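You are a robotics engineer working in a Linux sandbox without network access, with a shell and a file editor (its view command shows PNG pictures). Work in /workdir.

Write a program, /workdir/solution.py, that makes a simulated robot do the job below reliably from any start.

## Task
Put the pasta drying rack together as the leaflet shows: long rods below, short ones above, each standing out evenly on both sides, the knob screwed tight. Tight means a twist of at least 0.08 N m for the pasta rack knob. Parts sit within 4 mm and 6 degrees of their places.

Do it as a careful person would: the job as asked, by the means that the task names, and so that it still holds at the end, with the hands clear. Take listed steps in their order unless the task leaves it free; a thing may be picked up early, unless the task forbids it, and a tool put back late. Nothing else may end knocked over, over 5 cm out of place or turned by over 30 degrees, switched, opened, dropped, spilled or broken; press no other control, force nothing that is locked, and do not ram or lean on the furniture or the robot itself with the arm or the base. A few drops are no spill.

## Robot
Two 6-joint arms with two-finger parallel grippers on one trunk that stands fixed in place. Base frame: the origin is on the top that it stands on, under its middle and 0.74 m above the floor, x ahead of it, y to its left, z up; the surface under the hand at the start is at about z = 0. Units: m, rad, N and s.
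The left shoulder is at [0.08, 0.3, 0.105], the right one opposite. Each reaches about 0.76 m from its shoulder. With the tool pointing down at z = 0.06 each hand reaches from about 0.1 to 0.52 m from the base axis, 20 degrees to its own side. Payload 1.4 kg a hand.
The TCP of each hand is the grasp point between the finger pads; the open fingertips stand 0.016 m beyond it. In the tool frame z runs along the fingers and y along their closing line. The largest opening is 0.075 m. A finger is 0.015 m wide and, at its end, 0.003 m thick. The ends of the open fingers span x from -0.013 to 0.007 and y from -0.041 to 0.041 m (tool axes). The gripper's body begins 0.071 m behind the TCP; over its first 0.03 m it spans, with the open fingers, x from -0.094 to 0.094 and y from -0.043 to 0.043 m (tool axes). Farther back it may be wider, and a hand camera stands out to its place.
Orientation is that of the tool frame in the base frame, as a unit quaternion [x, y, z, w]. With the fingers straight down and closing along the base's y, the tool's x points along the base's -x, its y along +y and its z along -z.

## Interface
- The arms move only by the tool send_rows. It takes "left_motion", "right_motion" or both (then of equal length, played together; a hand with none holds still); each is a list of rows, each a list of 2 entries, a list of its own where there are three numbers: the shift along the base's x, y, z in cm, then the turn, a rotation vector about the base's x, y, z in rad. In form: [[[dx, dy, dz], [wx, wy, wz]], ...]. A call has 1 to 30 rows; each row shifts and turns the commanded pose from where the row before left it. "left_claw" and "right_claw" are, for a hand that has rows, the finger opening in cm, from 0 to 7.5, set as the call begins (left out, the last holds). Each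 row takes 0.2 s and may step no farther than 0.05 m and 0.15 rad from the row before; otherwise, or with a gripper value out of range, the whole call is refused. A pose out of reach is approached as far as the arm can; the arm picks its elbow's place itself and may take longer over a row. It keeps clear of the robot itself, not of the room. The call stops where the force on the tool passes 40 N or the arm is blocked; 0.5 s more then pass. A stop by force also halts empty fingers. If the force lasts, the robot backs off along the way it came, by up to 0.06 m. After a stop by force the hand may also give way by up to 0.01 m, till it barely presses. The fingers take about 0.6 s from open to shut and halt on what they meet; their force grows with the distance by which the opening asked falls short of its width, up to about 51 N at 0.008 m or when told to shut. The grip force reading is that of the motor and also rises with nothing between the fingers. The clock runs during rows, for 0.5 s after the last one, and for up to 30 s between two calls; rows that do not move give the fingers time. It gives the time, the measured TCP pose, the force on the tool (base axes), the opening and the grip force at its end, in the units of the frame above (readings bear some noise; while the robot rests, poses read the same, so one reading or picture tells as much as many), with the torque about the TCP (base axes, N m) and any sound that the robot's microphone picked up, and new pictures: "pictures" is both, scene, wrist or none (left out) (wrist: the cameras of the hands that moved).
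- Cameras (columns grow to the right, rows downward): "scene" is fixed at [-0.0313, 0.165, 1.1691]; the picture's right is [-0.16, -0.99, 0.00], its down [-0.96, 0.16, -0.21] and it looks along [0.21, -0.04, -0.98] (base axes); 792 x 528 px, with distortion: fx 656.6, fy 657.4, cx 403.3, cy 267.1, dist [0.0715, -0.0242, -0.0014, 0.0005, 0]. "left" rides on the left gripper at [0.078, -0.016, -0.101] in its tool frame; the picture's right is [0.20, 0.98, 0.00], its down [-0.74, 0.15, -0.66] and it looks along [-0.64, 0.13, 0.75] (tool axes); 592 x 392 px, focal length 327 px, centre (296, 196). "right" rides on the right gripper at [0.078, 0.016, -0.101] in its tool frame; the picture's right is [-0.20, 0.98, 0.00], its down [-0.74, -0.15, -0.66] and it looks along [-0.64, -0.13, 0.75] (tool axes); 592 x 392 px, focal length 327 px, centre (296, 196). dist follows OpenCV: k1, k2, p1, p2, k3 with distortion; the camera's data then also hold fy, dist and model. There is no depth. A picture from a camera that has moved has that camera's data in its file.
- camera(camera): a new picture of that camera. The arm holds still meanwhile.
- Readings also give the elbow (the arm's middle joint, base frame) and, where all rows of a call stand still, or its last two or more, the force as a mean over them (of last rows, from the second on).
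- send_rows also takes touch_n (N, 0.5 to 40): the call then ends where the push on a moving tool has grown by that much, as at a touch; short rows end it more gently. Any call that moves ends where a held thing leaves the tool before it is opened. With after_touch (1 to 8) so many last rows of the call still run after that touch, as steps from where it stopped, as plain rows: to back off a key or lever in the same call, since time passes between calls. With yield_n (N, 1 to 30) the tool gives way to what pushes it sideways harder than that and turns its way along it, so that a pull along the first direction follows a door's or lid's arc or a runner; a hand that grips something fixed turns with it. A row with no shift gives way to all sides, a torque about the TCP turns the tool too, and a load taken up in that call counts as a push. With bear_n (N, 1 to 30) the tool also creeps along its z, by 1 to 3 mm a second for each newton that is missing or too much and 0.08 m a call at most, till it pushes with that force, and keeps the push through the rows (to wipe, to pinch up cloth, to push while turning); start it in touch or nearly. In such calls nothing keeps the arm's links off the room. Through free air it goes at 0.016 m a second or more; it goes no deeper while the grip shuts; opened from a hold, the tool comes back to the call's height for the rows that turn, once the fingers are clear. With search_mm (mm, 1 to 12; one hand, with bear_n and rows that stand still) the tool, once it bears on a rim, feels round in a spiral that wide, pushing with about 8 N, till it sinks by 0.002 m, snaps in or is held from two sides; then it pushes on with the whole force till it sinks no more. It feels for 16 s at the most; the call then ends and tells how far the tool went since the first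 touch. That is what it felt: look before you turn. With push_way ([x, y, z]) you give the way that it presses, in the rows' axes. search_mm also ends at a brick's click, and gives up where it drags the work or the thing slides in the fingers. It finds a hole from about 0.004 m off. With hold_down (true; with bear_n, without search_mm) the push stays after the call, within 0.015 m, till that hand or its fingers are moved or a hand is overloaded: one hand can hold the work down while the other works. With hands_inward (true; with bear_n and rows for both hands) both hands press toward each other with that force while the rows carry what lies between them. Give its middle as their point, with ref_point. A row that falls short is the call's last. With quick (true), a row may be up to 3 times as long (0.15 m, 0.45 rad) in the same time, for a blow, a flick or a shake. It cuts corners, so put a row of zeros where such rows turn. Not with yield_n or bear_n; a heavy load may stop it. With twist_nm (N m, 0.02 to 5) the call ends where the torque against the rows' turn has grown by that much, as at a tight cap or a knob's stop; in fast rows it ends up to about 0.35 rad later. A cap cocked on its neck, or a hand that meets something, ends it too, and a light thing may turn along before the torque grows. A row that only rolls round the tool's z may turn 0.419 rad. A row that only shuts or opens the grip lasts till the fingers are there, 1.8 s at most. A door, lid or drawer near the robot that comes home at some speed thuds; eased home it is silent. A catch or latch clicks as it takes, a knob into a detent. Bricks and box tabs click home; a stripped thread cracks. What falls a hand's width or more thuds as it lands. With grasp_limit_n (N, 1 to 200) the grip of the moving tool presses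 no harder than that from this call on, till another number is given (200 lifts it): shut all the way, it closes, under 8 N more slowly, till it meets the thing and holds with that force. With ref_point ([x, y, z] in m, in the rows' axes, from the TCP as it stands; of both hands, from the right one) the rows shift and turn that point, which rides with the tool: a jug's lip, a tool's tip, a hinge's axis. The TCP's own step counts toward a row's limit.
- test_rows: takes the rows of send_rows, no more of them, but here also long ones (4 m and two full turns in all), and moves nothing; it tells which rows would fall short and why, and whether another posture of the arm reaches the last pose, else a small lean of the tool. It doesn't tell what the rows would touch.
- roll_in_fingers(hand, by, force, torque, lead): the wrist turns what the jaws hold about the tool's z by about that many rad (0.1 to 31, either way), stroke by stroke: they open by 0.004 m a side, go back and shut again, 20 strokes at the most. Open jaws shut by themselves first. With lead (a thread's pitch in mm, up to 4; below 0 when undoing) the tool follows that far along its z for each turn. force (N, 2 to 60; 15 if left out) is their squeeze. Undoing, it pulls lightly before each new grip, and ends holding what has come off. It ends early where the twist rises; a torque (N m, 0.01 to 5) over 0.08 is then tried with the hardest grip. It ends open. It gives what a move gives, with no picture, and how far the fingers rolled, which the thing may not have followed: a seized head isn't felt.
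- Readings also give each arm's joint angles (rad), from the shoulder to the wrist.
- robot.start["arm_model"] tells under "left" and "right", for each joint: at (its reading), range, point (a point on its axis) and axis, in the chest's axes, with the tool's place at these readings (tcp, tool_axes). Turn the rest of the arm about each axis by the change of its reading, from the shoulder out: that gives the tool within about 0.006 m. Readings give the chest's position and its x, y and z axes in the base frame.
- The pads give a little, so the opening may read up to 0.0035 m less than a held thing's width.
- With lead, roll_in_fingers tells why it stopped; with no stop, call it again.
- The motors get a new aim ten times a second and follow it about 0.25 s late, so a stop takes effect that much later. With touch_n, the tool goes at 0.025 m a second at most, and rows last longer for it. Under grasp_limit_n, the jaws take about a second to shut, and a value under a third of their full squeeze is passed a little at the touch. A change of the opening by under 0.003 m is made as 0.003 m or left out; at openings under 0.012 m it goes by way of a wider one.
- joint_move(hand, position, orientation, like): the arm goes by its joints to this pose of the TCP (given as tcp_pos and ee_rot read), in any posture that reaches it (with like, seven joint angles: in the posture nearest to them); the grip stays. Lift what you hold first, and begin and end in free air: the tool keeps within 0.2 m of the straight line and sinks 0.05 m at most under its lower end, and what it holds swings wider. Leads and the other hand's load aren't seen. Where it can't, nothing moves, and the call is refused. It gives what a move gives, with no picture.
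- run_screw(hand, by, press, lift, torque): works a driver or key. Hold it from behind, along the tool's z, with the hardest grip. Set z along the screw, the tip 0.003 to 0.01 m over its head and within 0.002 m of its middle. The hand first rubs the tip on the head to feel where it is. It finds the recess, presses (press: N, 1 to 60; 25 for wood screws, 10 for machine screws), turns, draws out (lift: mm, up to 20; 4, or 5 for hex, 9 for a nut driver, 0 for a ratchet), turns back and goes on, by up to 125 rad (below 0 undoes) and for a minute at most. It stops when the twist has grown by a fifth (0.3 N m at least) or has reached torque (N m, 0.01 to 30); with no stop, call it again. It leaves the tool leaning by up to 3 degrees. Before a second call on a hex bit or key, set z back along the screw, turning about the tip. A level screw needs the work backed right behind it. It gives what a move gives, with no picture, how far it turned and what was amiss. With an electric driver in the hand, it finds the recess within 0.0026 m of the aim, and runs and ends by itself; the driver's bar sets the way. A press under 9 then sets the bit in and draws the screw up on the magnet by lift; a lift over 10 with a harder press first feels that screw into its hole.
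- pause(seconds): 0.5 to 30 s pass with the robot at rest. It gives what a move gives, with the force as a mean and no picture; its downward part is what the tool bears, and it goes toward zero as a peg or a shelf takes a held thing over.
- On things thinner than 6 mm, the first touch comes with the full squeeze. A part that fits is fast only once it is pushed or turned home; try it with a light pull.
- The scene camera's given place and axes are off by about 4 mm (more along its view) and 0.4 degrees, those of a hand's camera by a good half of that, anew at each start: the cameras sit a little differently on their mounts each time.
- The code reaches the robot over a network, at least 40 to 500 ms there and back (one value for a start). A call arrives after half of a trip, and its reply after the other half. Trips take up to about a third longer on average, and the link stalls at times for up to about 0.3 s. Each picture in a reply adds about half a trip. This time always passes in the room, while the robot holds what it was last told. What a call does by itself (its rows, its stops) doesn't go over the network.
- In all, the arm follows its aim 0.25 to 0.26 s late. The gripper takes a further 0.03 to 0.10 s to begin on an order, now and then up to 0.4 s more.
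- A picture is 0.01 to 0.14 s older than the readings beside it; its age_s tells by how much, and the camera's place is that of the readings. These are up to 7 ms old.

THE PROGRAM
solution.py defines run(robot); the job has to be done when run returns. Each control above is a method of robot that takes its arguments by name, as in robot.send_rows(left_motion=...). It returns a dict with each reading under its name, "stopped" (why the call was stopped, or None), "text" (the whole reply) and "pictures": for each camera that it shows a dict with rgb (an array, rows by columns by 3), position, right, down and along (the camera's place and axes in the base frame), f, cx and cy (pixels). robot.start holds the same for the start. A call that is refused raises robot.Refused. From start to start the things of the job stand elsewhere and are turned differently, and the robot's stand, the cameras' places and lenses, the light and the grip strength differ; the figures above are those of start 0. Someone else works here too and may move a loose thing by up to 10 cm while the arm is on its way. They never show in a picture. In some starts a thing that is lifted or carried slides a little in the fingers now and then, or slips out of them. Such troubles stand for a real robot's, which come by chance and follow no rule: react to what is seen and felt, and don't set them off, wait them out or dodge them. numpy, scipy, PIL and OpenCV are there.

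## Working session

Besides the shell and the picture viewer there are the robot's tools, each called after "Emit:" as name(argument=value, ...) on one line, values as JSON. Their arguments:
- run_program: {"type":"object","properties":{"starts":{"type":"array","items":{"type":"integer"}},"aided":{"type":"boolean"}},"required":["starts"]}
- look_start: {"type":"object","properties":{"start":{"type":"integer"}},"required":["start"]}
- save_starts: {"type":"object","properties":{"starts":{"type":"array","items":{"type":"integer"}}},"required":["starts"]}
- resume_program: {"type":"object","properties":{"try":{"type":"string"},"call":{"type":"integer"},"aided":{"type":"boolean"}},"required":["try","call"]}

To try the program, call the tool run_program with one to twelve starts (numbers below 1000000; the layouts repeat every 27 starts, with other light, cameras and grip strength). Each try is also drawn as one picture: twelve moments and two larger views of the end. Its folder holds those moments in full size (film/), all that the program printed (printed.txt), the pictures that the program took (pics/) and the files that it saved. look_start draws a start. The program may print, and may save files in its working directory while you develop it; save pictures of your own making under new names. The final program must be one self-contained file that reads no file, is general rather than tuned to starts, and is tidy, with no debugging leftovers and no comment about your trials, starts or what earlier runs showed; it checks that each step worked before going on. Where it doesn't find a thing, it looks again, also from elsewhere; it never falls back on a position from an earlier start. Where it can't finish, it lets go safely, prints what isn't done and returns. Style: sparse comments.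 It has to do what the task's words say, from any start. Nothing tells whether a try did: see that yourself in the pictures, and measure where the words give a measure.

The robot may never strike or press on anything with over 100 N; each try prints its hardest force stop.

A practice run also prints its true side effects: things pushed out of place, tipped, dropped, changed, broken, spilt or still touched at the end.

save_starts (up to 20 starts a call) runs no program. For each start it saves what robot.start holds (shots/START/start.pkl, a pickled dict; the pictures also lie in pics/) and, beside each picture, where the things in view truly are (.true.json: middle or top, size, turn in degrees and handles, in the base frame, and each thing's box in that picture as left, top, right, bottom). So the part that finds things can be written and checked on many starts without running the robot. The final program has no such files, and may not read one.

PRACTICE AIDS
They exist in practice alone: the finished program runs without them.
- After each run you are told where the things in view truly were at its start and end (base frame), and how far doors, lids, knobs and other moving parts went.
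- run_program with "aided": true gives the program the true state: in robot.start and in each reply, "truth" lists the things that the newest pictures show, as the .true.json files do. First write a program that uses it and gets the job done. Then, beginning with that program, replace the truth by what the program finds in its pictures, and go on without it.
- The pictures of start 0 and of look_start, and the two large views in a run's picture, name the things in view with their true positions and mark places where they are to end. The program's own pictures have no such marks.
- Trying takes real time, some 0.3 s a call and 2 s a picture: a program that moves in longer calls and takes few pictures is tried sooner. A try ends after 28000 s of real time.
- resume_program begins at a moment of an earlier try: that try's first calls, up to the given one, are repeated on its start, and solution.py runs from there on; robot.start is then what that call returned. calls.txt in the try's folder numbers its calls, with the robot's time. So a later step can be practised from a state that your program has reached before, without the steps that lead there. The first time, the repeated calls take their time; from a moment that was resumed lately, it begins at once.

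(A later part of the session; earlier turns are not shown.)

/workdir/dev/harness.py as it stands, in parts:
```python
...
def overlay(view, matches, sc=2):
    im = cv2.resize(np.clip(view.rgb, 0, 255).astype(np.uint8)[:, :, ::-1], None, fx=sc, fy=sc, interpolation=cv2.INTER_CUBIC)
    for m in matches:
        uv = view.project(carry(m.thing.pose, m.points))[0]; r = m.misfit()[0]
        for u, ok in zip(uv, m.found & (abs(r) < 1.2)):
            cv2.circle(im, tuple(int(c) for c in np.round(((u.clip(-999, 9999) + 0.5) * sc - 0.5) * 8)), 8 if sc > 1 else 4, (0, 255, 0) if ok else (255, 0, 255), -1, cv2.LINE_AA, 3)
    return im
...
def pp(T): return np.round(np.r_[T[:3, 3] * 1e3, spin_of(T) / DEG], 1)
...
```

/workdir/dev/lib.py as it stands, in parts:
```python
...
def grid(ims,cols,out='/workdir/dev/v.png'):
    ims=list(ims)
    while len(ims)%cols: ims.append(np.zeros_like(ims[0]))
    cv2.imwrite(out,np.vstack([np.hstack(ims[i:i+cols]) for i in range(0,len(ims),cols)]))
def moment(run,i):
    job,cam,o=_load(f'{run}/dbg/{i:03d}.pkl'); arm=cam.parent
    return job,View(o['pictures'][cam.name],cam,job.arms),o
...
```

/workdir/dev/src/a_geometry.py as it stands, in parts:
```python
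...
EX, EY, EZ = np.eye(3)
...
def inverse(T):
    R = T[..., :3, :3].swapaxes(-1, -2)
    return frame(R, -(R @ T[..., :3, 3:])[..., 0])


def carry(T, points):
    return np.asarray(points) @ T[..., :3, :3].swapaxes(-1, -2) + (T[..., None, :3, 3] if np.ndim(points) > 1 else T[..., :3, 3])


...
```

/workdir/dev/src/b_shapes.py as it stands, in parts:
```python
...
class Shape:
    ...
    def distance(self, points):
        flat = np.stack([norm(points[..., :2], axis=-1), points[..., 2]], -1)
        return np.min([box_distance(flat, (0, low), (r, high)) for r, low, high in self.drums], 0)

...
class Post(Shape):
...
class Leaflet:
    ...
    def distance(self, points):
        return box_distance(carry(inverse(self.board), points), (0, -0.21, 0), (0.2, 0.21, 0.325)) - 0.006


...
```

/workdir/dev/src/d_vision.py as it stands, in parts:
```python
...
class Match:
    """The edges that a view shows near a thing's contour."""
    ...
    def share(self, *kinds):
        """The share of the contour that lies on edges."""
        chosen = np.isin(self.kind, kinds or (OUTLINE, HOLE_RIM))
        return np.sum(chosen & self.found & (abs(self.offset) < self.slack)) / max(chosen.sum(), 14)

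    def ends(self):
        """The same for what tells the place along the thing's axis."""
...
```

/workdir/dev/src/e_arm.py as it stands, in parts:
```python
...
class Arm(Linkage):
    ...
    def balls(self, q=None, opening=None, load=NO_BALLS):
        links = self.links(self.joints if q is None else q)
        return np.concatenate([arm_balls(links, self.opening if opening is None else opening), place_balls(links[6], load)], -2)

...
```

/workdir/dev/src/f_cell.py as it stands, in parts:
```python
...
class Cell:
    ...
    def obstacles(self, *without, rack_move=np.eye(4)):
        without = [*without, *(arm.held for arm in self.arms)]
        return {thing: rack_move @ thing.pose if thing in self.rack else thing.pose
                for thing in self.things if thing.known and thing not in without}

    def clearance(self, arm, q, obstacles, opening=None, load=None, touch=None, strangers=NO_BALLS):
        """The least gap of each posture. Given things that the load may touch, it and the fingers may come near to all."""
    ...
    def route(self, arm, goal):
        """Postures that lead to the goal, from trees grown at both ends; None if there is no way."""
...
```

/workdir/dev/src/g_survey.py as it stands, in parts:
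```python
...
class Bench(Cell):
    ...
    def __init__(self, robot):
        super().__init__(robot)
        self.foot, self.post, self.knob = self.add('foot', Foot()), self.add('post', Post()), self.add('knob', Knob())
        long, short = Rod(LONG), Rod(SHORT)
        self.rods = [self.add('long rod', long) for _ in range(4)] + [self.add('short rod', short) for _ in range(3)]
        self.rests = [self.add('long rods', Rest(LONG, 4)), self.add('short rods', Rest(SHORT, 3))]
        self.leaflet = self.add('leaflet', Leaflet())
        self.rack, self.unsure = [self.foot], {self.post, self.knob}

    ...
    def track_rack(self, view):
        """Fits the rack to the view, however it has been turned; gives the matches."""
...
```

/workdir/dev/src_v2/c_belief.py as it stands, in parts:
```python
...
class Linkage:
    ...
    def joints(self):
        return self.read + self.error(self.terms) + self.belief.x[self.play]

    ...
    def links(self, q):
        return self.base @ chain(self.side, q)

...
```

```bash
cd /workdir && f(){ grep -B$3 -m1 "$2" runs/029_start$1/log.txt | grep -v TRUTH | sed 's/long rod/L/g; s/short rod/S/g' | cut -c1-250; echo; }; f 9 "rack is not where" 8; f 19 "rack is not where" 8;  f 9 "rod is not where" 3; f 10 "SETBACK" 10;  f 5 "SETBACK" 4; f 18 SETBACK 2; grep -B60 -m1 SETBACK runs/029_start6/log.txt | grep -v " fit " | tail -n 8 | cut -c1-250; grep -A1 -m1 SETBACK runs/029_start6/log.txt | tail -n 1
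```

```text
[579 1552s]    fit 174.9 left surprise 12 post n54 1.00/0.00 d1.7 | S n80 0.79/0.04 d4.4 | S n105 0.79/0.64 d1.7
[579 1552s]    fit 174.10 left surprise 115 S n73 0.52/0.04 d4.4 | S n104 0.80/0.43 d4.3
[579 1552s]    fit 174.11 left surprise 105 S n68 0.51/0.08 d4.9 | S n102 0.74/0.43 d4.8
[579 1552s]    fit 174.12 left surprise 6 S n73 0.26/0.12 d8.2 | S n104 0.65/0.50 d8.2
[579 1552s]    fit 174.13 left surprise 22 S n69 0.77/0.21 d16.5 | S n101 0.64/0.54 d17.0
[579 1552s]    fit 174.14 left surprise 8 S n97 0.69/0.50 d1.0
[579 1552s]    fit 174.15 left surprise 8 S n97 0.69/0.50 d1.0
[579 1552s]    fit 174.16 left surprise 12 S n99 0.86/0.42 d12.1
[579 1552s] SETBACK the rack is not where it was seen @ run/run/attempt/attempt/fit_knob/tighten 

[525 1515s]    fit 169.10 right surprise 10 S n47 0.15/0.00 d1.1 | S n94 0.29/0.00 d0.9
[525 1515s]    fit 169.11 right surprise 4 S n48 0.17/0.00 d0.7 | S n95 0.26/0.00 d0.6
[525 1515s]    fit 169.12 right surprise 62 S n76 0.16/0.12 d37.1 | S n70 0.86/0.33 d36.5
[525 1515s]    fit 169.13 right surprise 9 S n12 0.36/0.30 d15.1 | S n87 0.29/0.00 d1.4
[525 1515s]    fit 169.14 right surprise 4 S n95 0.25/0.00 d0.7
[525 1515s]    fit 169.15 right surprise 4 S n95 0.26/0.00 d0.7
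[525 1515s]    fit 169.16 right surprise 8 S n94 0.26/0.00 d1.9
[525 1515s]    fit 169.17 right surprise 9 S n44 0.55/0.00 d5.1
[525 1515s] SETBACK the rack is not where it was seen @ run/run/attempt/attempt/fit_knob/tighten 

[683 1846s]    fit 209.8 left surprise 16 foot n20 1.00/0.00 d1.0 | post n36 1.00/0.00 d1.1 | L n16 1.00/0.00 d1.1 | L n36 0.69/0.08 d1.2 | L n64 0.66/0.79 d1.2 | L n68 1.00/1.00 d1.2 | S n53 0.98/0.25 d1.3 | S n39 0.87/1.00 d1.3 | knob n31 1.00/0.00
[683 1846s]    fit 209.9 left surprise 16 foot n20 1.00/0.00 d1.0 | post n36 1.00/0.00 d1.1 | L n16 1.00/0.00 d1.1 | L n36 0.69/0.08 d1.2 | L n64 0.66/0.79 d1.2 | L n68 1.00/1.00 d1.2 | S n53 0.98/0.25 d1.3 | S n39 0.87/1.00 d1.3 | knob n31 1.00/0.00
[683 1846s]    fit 209.10 left surprise 7 foot n20 1.00/0.00 d1.4 | post n36 1.00/0.00 d1.4 | L n16 1.00/0.00 d1.4 | L n36 0.75/0.08 d1.4 | L n64 0.61/0.63 d1.3 | L n69 0.97/0.89 d1.4 | S n53 0.98/0.25 d1.3 | S n39 0.85/0.96 d1.4 | knob n31 0.97/0.00
[683 1846s] SETBACK the S is not where it was seen @ attempt/fit_rod/correct/guide/take 

[461 1287s]    fit 155.40 right surprise 0 knob n55 0.95/0.00 d0.5
[461 1287s]    fit 155.41 right surprise 0 knob n55 0.96/0.00 d0.5
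[461 1287s] study done True [176.9 -46.    0.1  -0.   -0.    1.1]
[461 1287s] lift knob left 0.19 hold [ -0.7   0.   17.7   0.  137.    0. ]
[461 1287s] park right
[464 1312s]    fit 156.1 left surprise 0 knob n69 1.00/0.00 d0.4
[464 1312s]    fit 156.2 left surprise 0 knob n69 1.00/0.00 d0.4
[472 1329s]    fit 157.1 left surprise 8 knob n81 1.00/0.00 d1.8
[472 1329s]    fit 157.2 left surprise 8 knob n81 1.00/0.00 d1.8
[475 1335s]   !! {'stopped': 'stopped in row 1 (left hand): the force on the tool passed its limit at 40 N (the readings are from after the stop); the commanded pose is now the measured one', 'stops so far': '1, the hardest at 40 N', 'stopped in row 
[475 1335s] SETBACK the left arm stopped: stopped in row 1 (left hand): the force on the tool passed its limit at 40 N (the readings are from after the stop); the commanded pose is now the measured one @ fetch/lift/take/set_jaws/send 

[109 335s] lift done [  -2.1    1.1 -134.1 -127.9    0.8 -126.1] w 10.8
[109 335s] present L
[109 335s] park right
[110 337s]   !! {'right hand out of reach, approached as far as the arm can': 'row 2 (row 2: the arm would meet the other arm; short by 0.01 m and 0.017 rad)'}
[110 337s] SETBACK the right arm stopped: out of reach @ park/<genexpr>/travel/drive/send 

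[20 51s]    fit 9.4 right surprise 1 foot n92 0.88/1.00 d7.9
[21 56s]   !! {'right hand out of reach, approached as far as the arm can': 'row 15 (row 15: the arm would meet the other arm; short by 0.005 m and 0.017 rad)'}
[21 56s] SETBACK the right arm stopped: out of reach @ study_rack/look_at/move/travel/drive/send 

[233 607s] measure done [  0.2   1.  108.5  84.7  35.1 -35.2] foot [219.4  48.9   0.2  -0.   -0.  -37. ]
      TRUTH foot(220,47,15 y-37 t0) post(220,47,144 y143 t0) lrod(218,47,112 y8 t51) lrod(221,47,139 y53 t44) lrod(221,46,85 y143 t54) knob(356,-495,16 y121 t0)
[233 607s] CHECKPOINT fit_rod2
[233 607s] guide post right 0.81 hold [   1.9   -1.9  146.4 -127.    52.6   76.3] by [ -0.1   0.   -0.    0.1  -0.1 -25. ]
[242 631s] release right
[248 643s] lift long rod left 0.42 hold [ -9.7   0.  -53.2  92.7   0.  154.3]
[256 659s]   !! {'stopped': 'stopped in row 9 (left hand): the held thing left the tool; the commanded pose is now the measured one', 'stopped in row 9 (left hand)': 'the held thing left the tool; the commanded pose is now the measured one'}
[256 659s] SETBACK the left arm stopped: stopped in row 9 (left hand): the held thing left the tool; the commanded pose is now the measured one @ lift/glide/follow/drive/send 
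      TRUTH foot(213,46,15 y-59 t0) post(213,46,144 y120 t0) lrod(212,47,112 y-15 t53) lrod(213,47,139 y30 t50) lrod(291,356,21 y-83 t20) lrod(214,46,85 y121 t54) knob(356,-495,16 y121 t0)
```

```bash
cd /workdir && grep -v " fit [0-9]" runs/029_start6/log.txt | sed -n '/256 659s/,$p' | sed 's/ y-\?[0-9]* t[0-9]*//g; s/long rod/L/g' | cut -c1-200 | head -60; grep " fit [0-9]*\.1 " runs/029_start6/log.txt | sed -n '/^.248/,$p' | cut -c1-90 | head -24
```

```text
[256 659s]   !! {'stopped': 'stopped in row 9 (left hand): the held thing left the tool; the commanded pose is now the measured one', 'stopped in row 9 (left hand)': 'the held thing left the tool; the
[256 659s] SETBACK the left arm stopped: stopped in row 9 (left hand): the held thing left the tool; the commanded pose is now the measured one @ lift/glide/follow/drive/send 
      TRUTH foot(213,46,15) post(213,46,144) lrod(212,47,112) lrod(213,47,139) lrod(291,356,21) lrod(214,46,85) knob(356,-495,16)
[256 659s] recover 
[261 668s] study L
[263 675s] study done False [299.3 365.1  79.  -78.6  62.7  78.8]
[263 675s] search L
[264 675s] park left
[265 679s] park right
[280 720s]   !! {'the left forearm leant on something, up to 5 N': ''}
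[288 740s] SETBACK the L cannot be found @ fit_rod/thread_rod/locate/search/find 
      TRUTH foot(205,-19,110) post(130,-122,140) lrod(151,-98,132) lrod(83,-97,96) lrod(291,356,21) lrod(184,-100,100) knob(356,-495,16)
[288 740s] recover 
[290 744s] search foot
[291 744s] park left
[292 756s] park right
[298 770s] search foot
[299 770s] park left
[300 778s] park right
[309 809s] search foot
[310 809s] park left
[311 820s] park right
[317 835s] search foot
[318 835s] park left
[319 842s] park right
[325 858s] search foot
[326 858s] park left
[327 868s] park right
[331 879s] SETBACK the foot is not where it was seen @ attempt/attempt/fit_rod/thread_rod/locate/study_rack 
      TRUTH foot(265,223,29) post(260,198,156) lrod(256,205,124) lrod(206,162,140) lrod(293,366,33) lrod(284,174,91) knob(356,-495,16)
[331 879s] recover 
[335 892s] search foot
[336 892s] park left
[337 900s] park right
[341 909s] study L
[347 927s] study done True [283.5 367.5  42.8 -68.4  62.9  72.1]
[347 927s] lift L left 0.45 hold [ -2.9   0.  -68.8 141.8   0.  110.8]
[357 952s]   !! {'the left upper arm leant on something, up to 5 N': ''}
[362 963s] SETBACK it is not clear how the L sits in the fingers @ fit_rod/thread_rod/fetch/lift/check_hold 
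      TRUTH foot(242,204,44) post(194,226,163) lrod(187,222,126) lrod(148,181,145) lrod(298,377,70) lrod(178,261,83) knob(356,-495,16)
[362 963s] recover 
[364 964s] lay_down left [260.6 -20.9   6.  -13.4  89.3  13.4]
[364 964s] park right
[370 993s] release left
[372 997s] park left
[374 1004s] park right
[375 1007s] CHECKPOINT stand_clear
[248 643s]    fit 82.1 left surprise 9 foot n90 0.97/0.00 d2.3 | post n207 0.98/0.71 d2.2
[250 648s]    fit 83.1 left surprise 3 long rod n79 0.97/0.89 d2.9
[252 651s]    fit 84.1 left surprise 0 long rod n83 1.00/1.00 d0.2
[259 665s]    fit 85.1 left surprise 2 foot n93 0.85/0.00 d0.3 | post n210 0.98/1.00 d0.3
[261 668s]    fit 86.1 right surprise 2 foot n80 0.99/0.00 d1.3 | post n213 0.97/0.90 d1.2
[263 675s]    fit 87.1 left surprise 22 long rod n154 0.39/0.00 d38.7
[290 744s]    fit 100.1 right surprise 1 foot n95 0.04/0.00 d0.2 | post n254 0.08/0.00 d0.
[298 770s]    fit 104.1 right surprise 25 foot n98 0.34/0.00 d39.7 | post n157 0.39/0.00 d
[306 795s]    fit 108.1 right surprise 13 foot n101 0.42/0.00 d26.6 | post n176 0.40/0.00 
[309 809s]    fit 109.1 left surprise 2 foot n46 0.17/0.00 d2.6 | post n70 0.05/0.00 d2.5
[317 835s]    fit 113.1 right surprise 11 foot n102 0.26/0.00 d11.2 | post n170 0.34/0.06 
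[325 858s]    fit 117.1 left surprise 6 foot n56 0.30/0.00 d20.4 | post n215 0.23/0.10 d20
[333 884s]    fit 121.1 right surprise 10 foot n111 0.48/0.00 d17.2 | post n223 0.57/0.00 
[335 892s]    fit 122.1 right surprise 3 foot n88 0.35/0.00 d1.7 | post n194 0.22/0.00 d1.
[341 909s]    fit 125.1 left surprise 12 foot n80 0.25/0.00 d30.7 | post n195 0.27/0.00 d3
[343 917s]    fit 126.1 left surprise 26 long rod n95 0.57/1.00 d36.4
[345 922s]    fit 127.1 left surprise 6 long rod n121 0.46/0.00 d8.6
[347 927s]    fit 128.1 left surprise 4 long rod n129 0.82/0.84 d9.4
[349 934s]    fit 129.1 left surprise 11 long rod n70 0.84/0.83 d5.4
[351 937s]    fit 130.1 left surprise 7 long rod n73 0.84/0.83 d1.5
[356 946s]    fit 131.1 left surprise 3 long rod n42 0.55/0.25 d6.0
[358 952s]    fit 132.1 right surprise 1 long rod n57 0.18/0.00 d4.6
[360 959s]    fit 133.1 right surprise 1 long rod n39 0.95/0.33 d1.9
[362 963s]    fit 134.1 right surprise 1 long rod n52 0.96/0.50 d2.6
```

View /workdir/runs/029_start6/film.png

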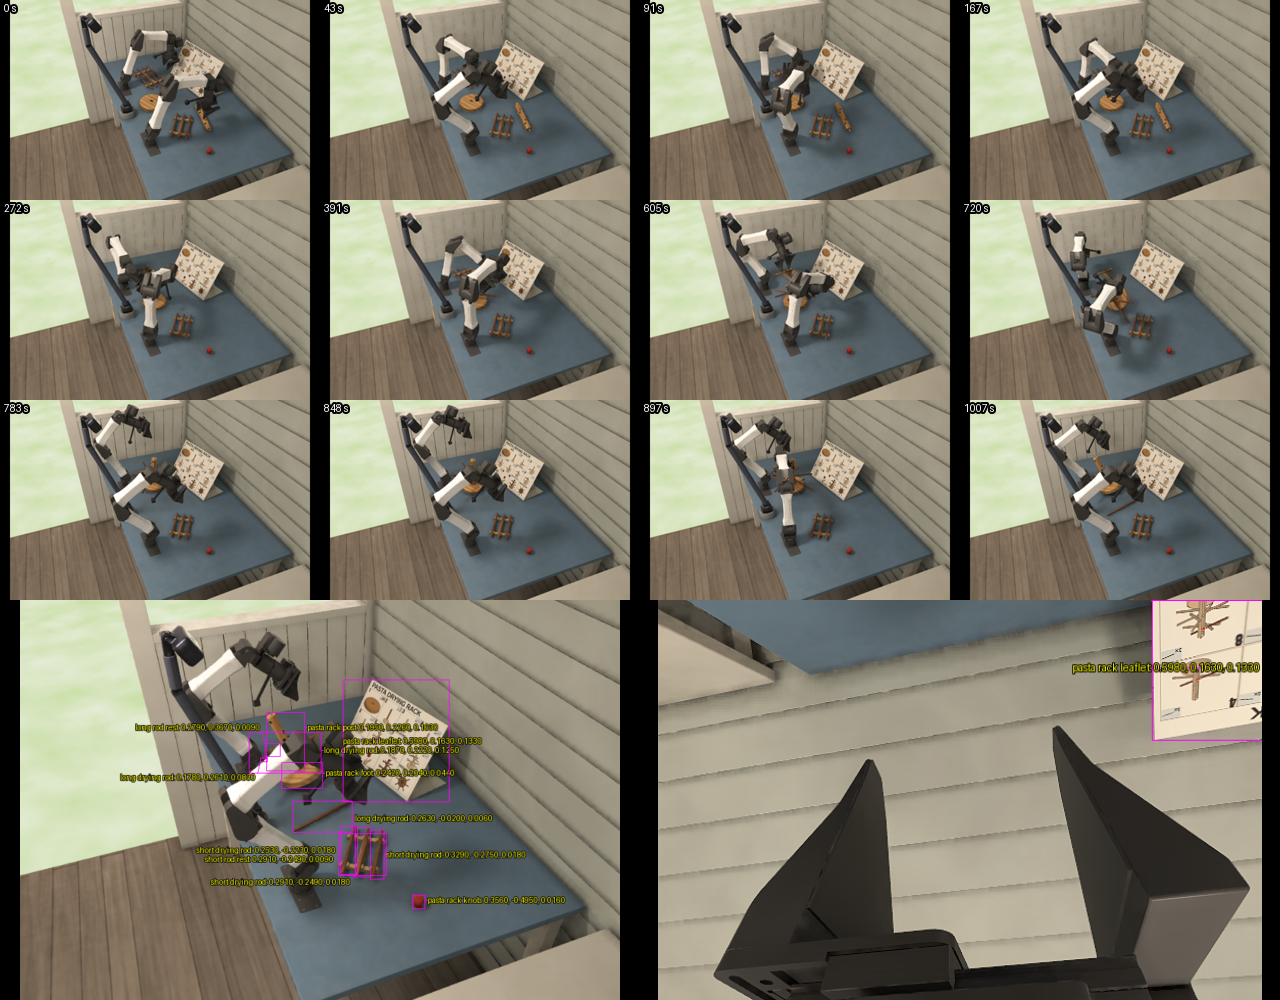

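```bash
cd /workdir && sed -n '266,283p' runs/029_start6/calls.txt | cut -c1-150; cat > dev/t40.py <<'E'
exec(open('/workdir/dev/lib.py').read())
ims=[]
for i in range(87,100):
    b,v,o=moment('runs/029_start6',i)
    print(i,v.camera.name,o['time_s'] if 'time_s' in o else '',[np.round(a.joints,2) for a in b.arms],[round(b.clearance(a,a.joints[None],b.obstacles())[0],3) for a in b.arms],[(t['name'][-4:],t['centre']) for t in o.get('truth',[]) if 'foot' in t['name']])
    ims.append(cv2.resize(overlay(v,[],1),(395,261)))
grid(ims[:12],3)
E
python dev/t40.py
```

```text
266 684.2 s send_rows
267 684.3 s camera
268 687.5 s send_rows
269 687.7 s camera
270 693.8 s send_rows
271 694.0 s camera
272 697.4 s send_rows
273 697.5 s camera
274 703.6 s send_rows
275 703.7 s camera
276 708.1 s send_rows
277 708.2 s camera
278 714.9 s send_rows
279 715.0 s camera
280 720.4 s send_rows
281 720.5 s camera
282 724.4 s send_rows
283 724.5 s camera
87 left  [array([ 0.37, -0.19,  1.92,  1.22,  0.07,  0.35]), array([ 0.78, -0.32,  1.86,  1.13, -0.35, -1.21])] [np.float64(0.046), np.float64(0.057)] [('foot', [0.213, 0.046, 0.015])]
88 scene  [array([ 0.37, -0.19,  1.92,  1.22,  0.07,  0.35]), array([ 0.78, -0.32,  1.86,  1.13, -0.35, -1.21])] [np.float64(0.046), np.float64(0.057)] [('foot', [0.213, 0.046, 0.015])]
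89 scene  [array([ 0.  , -0.61,  1.66,  1.25, -0.  , -0.  ]), array([ 0.  , -0.6 ,  1.65,  1.25,  0.  ,  0.  ])] [np.float64(0.049), np.float64(0.054)] [('foot', [0.213, 0.046, 0.015])]
90 left  [array([-0.1 , -0.56,  2.1 ,  1.26, -0.1 , -0.21]), array([ 0.  , -0.6 ,  1.65,  1.25,  0.01,  0.  ])] [np.float64(0.022), np.float64(0.054)] [('foot', [0.213, 0.046, 0.015])]
91 left  [array([ 0.85, -0.67,  2.14,  1.18,  0.05, -1.72]), array([ 0.  , -0.6 ,  1.65,  1.25,  0.01,  0.  ])] [np.float64(0.038), np.float64(0.054)] [('foot', [0.213, 0.046, 0.015])]
92 left  [array([ 0.78, -0.36,  2.05,  0.87,  0.58, -1.41]), array([ 0.  , -0.6 ,  1.65,  1.25,  0.01,  0.  ])] [np.float64(0.053), np.float64(0.054)] [('foot', [0.213, 0.046, 0.015])]
93 right  [array([ 0.78, -0.36,  2.05,  0.87,  0.59, -1.41]), array([ 1.16,  0.72,  0.82,  1.16, -0.46,  1.63])] [np.float64(0.053), np.float64(0.026)] [('foot', [0.213, 0.046, 0.015])]
94 left  [array([ 0.59,  0.11,  1.91,  1.1 ,  1.  , -1.76]), array([ 1.16,  0.72,  0.82,  1.16, -0.46,  1.62])] [np.float64(0.052), np.float64(0.026)] [('foot', [0.213, 0.046, 0.015])]
95 left  [array([ 1.14, -0.71,  2.21,  1.3 , -0.14, -1.41]), array([ 1.16,  0.72,  0.82,  1.16, -0.46,  1.62])] [np.float64(0.033), np.float64(0.026)] [('foot', [0.213, 0.046, 0.015])]
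96 right  [array([ 1.15, -0.71,  2.21,  1.3 , -0.14, -1.4 ]), array([ 0.68, -0.62,  2.18,  1.22, -1.  ,  1.49])] [np.float64(0.033), np.float64(0.046)] [('foot', [0.214, 0.001, 0.079])]
97 right  [array([ 1.15, -0.71,  2.21,  1.3 , -0.14, -1.4 ]), array([ 1.07,  0.08,  1.32,  1.15, -0.43,  1.72])] [np.float64(0.033), np.float64(0.041)] [('foot', [0.231, 0.046, 0.041])]
98 right  [array([ 1.15, -0.71,  2.21,  1.3 , -0.14, -1.4 ]), array([ 1.01, -0.83,  2.26,  1.35, -0.35,  1.5 ])] [np.float64(0.033), np.float64(0.033)] [('foot', [0.205, -0.02, 0.109])]
99 left  [array([ 0.24, -0.22,  2.21,  1.21, -1.13,  1.63]), array([ 1.  , -0.82,  2.26,  1.35, -0.36,  1.49])] [np.float64(0.056), np.float64(0.033)] [('foot', [0.205, -0.019, 0.11])]
```

View /workdir/dev/v.png

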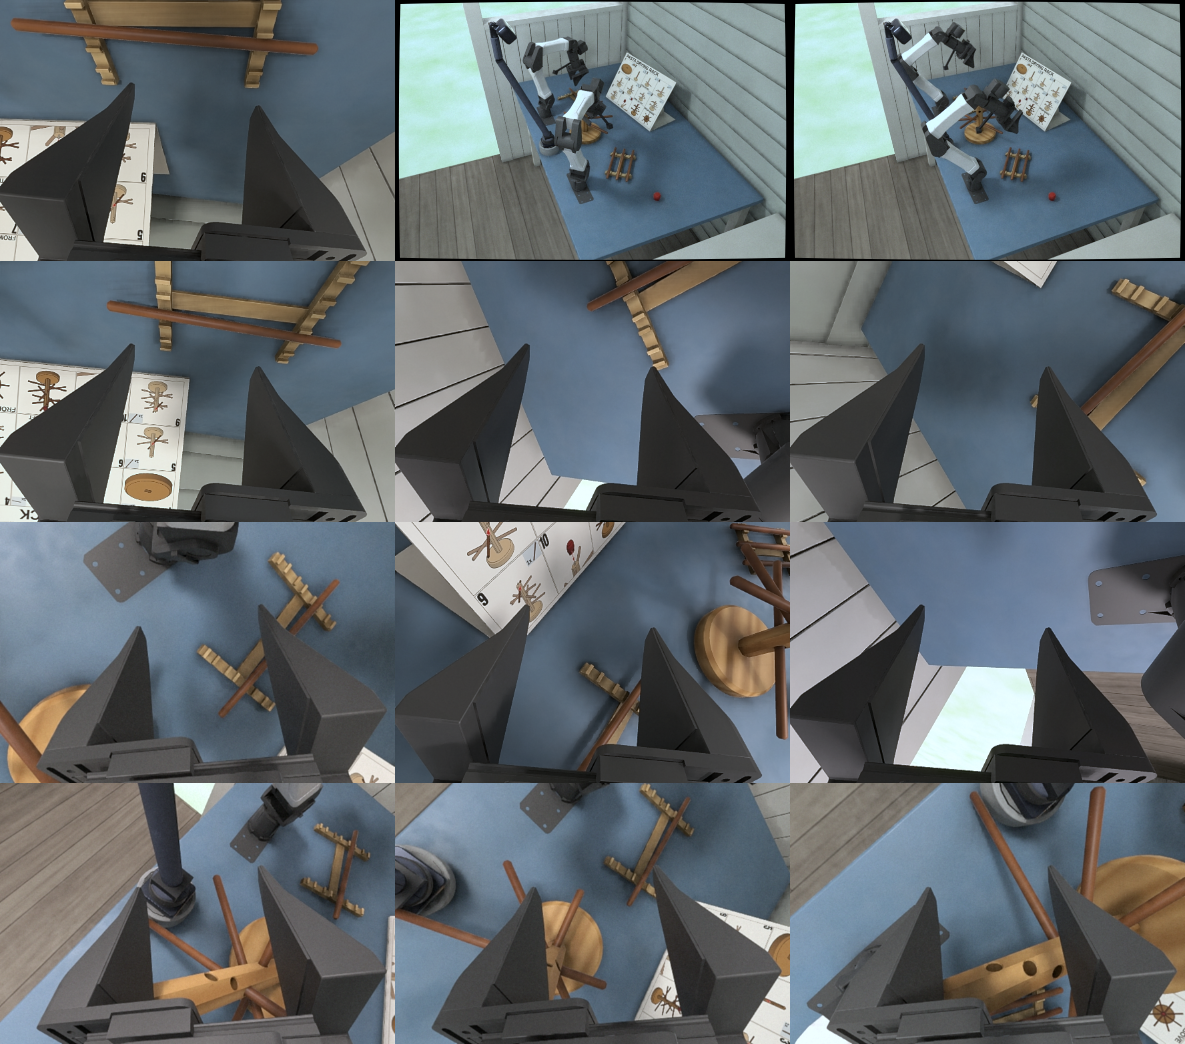

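```bash
cd /workdir && cat > dev/t40.py <<'E'
exec(open('/workdir/dev/lib.py').read())
b,v,o=moment('runs/029_start6',95); b2,v2,o2=moment('runs/029_start6',96)
arm=b.arms[1]; goal=b2.arms[1].joints
print(pp(b.foot.pose),pp(b.post.pose))
ims=[]
for k in range(3):
    path=b.route(arm,goal); c=b.clearance(arm,path,b.obstacles())
    print(len(path),np.round(c*1e3).astype(int))
    i=c.argmin(); balls=arm.balls(path[i]); d=b.post.shape.distance(carry(inverse(b.post.pose),balls[:,:3]))-balls[:,3]; print(i,path[i],d.argmin(),d.min(),'post top in tool',carry(inverse(arm.links(path[i])[6])@b.post.pose,0.235*EZ))
print(np.round(b.clearance(arm,np.linspace(arm.joints,goal,40),b.obstacles())*1e3))
for q in np.linspace(arm.joints,goal,14): print(carry(inverse(arm.links(q)[6])@b.post.pose,0.235*EZ))
E
python dev/t40.py; ls runs/029_start6/film; grep -n "leant" runs/029_*/log.txt runs/027_*/log.txt | cut -c1-150 | head
```

```text
[213.5  48.6  -0.1  -0.   -0.  -59.8] [213.3  48.5  30.4   0.2  -0.  -59.7]
66 [26 28 29 31 32 32 27 21 20 23 21 21 20 20 23 21 21 21 21 21 22 22 23 25 26 29 32 35 39 43 47 49 48 48 48 48 48 48 48 49 50 50 50 48 47 45 45 44 44 43 43 43 44 44 45 46 47 48 50 50 49 49 48 47 46 46]
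8 [ 1.1046  0.5028  0.9409  1.1247 -0.5053  1.6337] 20 0.020048827868163036 post top in tool [-0.0859 -0.0783 -0.1066]
66 [26 28 30 31 32 33 31 25 21 21 21 25 29 29 27 26 25 25 25 26 26 26 27 27 29 30 32 35 38 42 45 49 51 51 50 50 50 50 51 51 52 53 53 51 49 48 47 46 46 46 45 45 45 46 46 47 48 49 50 50 49 49 48 47 46 46]
8 [ 1.1168  0.5058  0.9126  1.1552 -0.4992  1.6466] 20 0.02063801417789132 post top in tool [-0.0936 -0.0781 -0.1034]
78 [26 28 29 30 31 31 29 24 20 22 21 26 20 20 21 26 22 25 21 20 21 24 24 24 28 25 27 26 25 25 25 25 26 27 29 31 34 37 40 44 46 46 46 47 49 49 49 49 50 51 49 48 46 45 44 43 42 42 42 42 43 43 44 45 46 47
 49 49 49 50 50 49 49 48 47 46 46 46]
19 [ 1.1271  0.4344  1.0393  1.0562 -0.5663  1.7238] 20 0.02010836359307259 post top in tool [-0.1057 -0.0673 -0.1092]
[ 26.  28.  30.  30.  24.  15.   6.  -3. -12. -21. -21. -21. -21. -19. -10.  -1.   9.  12.  15.  18.  22.  27.  33.  37.  42.  47.  54.  54.  52.  50.  49.  48.  48.  49.  50.  51.  50.  49.  48.
  46.]
[-0.0733 -0.0859 -0.1718]
[-0.0709 -0.0729 -0.1442]
[-0.0702 -0.0575 -0.1181]
[-0.0707 -0.0401 -0.0937]
[-0.0724 -0.0208 -0.0713]
[-0.0748  0.     -0.0511]
[-0.0776  0.0221 -0.0331]
[-0.0805  0.0452 -0.0174]
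[-0.0831  0.0689 -0.0039]
[-0.0852  0.0931  0.0075]
[-0.0864  0.1174  0.017 ]
[-0.0865  0.1414  0.0246]
[-0.0851  0.165   0.0308]
[-0.0822  0.1879  0.0357]
00_0s.png
01_43s.png
02_91s.png
03_167s.png
04_272s.png
05_391s.png
06_605s.png
07_720s.png
08_783s.png
09_848s.png
10_897s.png
11_1007s.png
runs/029_start10/log.txt:1754:[710 2089s]   !! {'stopped': 'stopped in row 21 (right hand): the arm was blocked (forearm on something outside); the co
runs/029_start10/log.txt:1761:[719 2113s]   !! {'the right wrist leant on something, up to 8 N': '', 'hardest press of base, trunk or arm so far': '36
runs/029_start10/log.txt:1762:[721 2117s]   !! {'the right wrist leant on something, up to 8 N': '', 'hardest press of base, trunk or arm so far': '36
runs/029_start10/log.txt:1763:[723 2121s]   !! {'the right wrist leant on something, up to 7 N': '', 'hardest press of base, trunk or arm so far': '36
runs/029_start6/log.txt:438:[280 720s]   !! {'the left forearm leant on something, up to 5 N': ''}
runs/029_start6/log.txt:772:[357 952s]   !! {'the left upper arm leant on something, up to 5 N': ''}
```

```bash
cd /workdir && python - <<'E'
import cv2,numpy as np
a=cv2.imread('runs/029_start6/film/07_720s.png'); b=cv2.imread('runs/029_start6/film/08_783s.png'); print(a.shape)
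h,w=a.shape[:2]
c=lambda a:cv2.resize(a[int(h*.05):int(h*.8),int(w*.28):int(w*.68)],(600,750),interpolation=cv2.INTER_CUBIC)
cv2.imwrite('dev/v.png',np.hstack([c(a),c(b)]))
E
```

```text
(400, 640, 3)
```

View /workdir/dev/v.png

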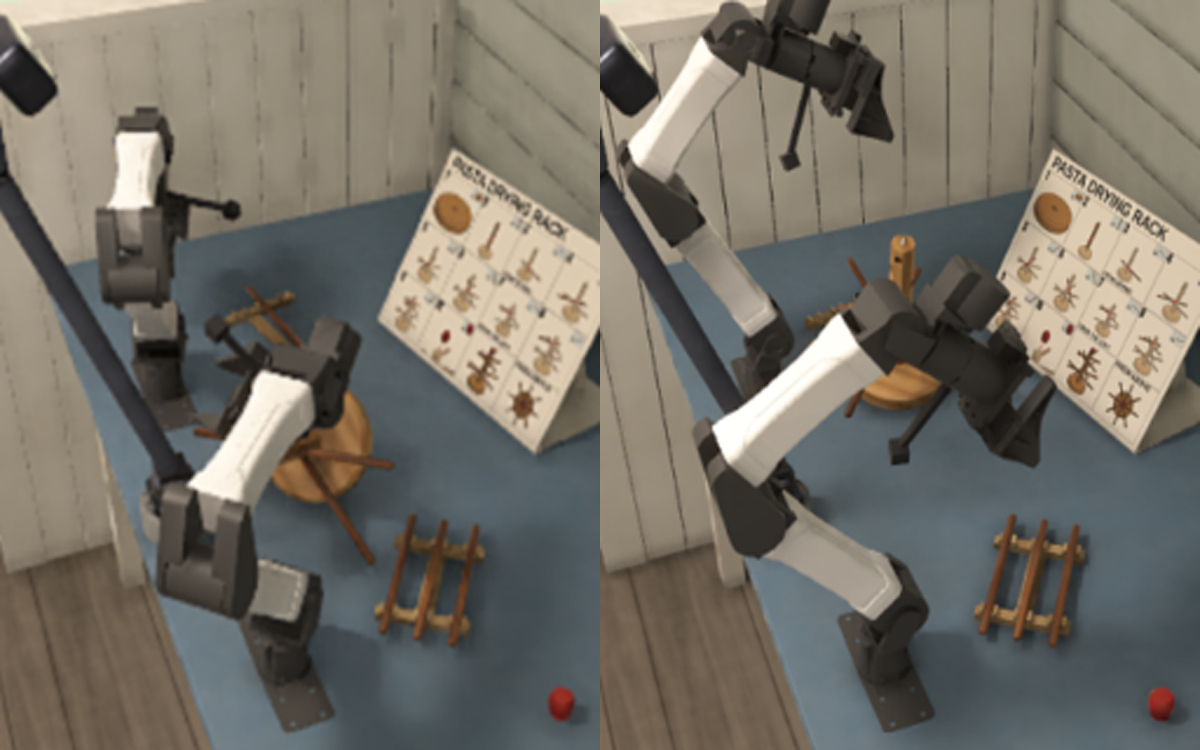

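```bash
cd /workdir && cat > dev/t41.py <<'E'
exec(open('/workdir/dev/lib.py').read())
ims=[]
for a in sys.argv[2:]:
    r,i=a.split(':'); b,v,o=moment(f'runs/{sys.argv[1]}_start{r}',int(i)); b.post.shape=Post()
    P=b.foot.pose
    t0=time.time(); seen=b.track_rack(v)
    print(a,round(time.time()-t0,1),pp(P),pp(b.foot.pose),[(t['centre'],t['yaw']) for t in o.get('truth',[]) if 'post' in t['name']],' '.join(f'{t.name[0]}{m.share():.2f}/{m.ends():.2f}' for t,m in seen.items()))
    ims.append(overlay(v,[Match(v,t,b.rack,2) for t in b.rack],1))
grid(ims,2)
E
python dev/t41.py 029 9:173 9:174 19:168 19:169 9:209 9:208
```

```text
9:173 1.8 [251.9  54.3  -0.2  -0.1   0.  129.9] [251.9  54.2  -0.2  -0.1   0.  130.2] [([0.254, 0.053, 0.144], 131.0)] p1.00/1.00 s0.94/0.17 s0.90/0.93 k1.00/1.00
9:174 2.2 [251.9  54.2  -0.2  -0.1   0.  130.2] [252.2  54.1  -0.2  -0.1   0.  128.5] [([0.256, 0.052, 0.144], 114.0)] s0.69/0.50
19:168 1.8 [376.9  38.3   0.1   0.    0.   29.5] [379.8  40.4   0.1   0.    0.   27.7] [([0.382, 0.041, 0.144], -17.0)] p1.00/1.00 s0.56/0.57 k1.00/1.00
19:169 2.4 [379.8  40.4   0.1   0.    0.   27.7] [379.8  40.4   0.1   0.    0.   27.7] [([0.386, 0.041, 0.144], -120.0)] 
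9:209 3.6 [258.2  51.   -0.1  -0.1   0.  141.6] [258.2  51.   -0.1  -0.1   0.  141.6] [([0.26, 0.05, 0.144], -39.0)] f1.00/1.00 p1.00/1.00 l1.00/0.00 l0.69/0.08 l0.66/0.79 l1.00/1.00 s0.98/0.25 s0.87/1.00 k1.00/1.00
9:208 1.9 [258.2  51.   -0.1  -0.1   0.  141.6] [258.2  51.   -0.1  -0.1   0.  141.6] [([0.26, 0.05, 0.144], -39.0)] p1.00/1.00 l0.74/0.88 s0.77/0.47 s1.00/1.00 k0.97/0.97
```

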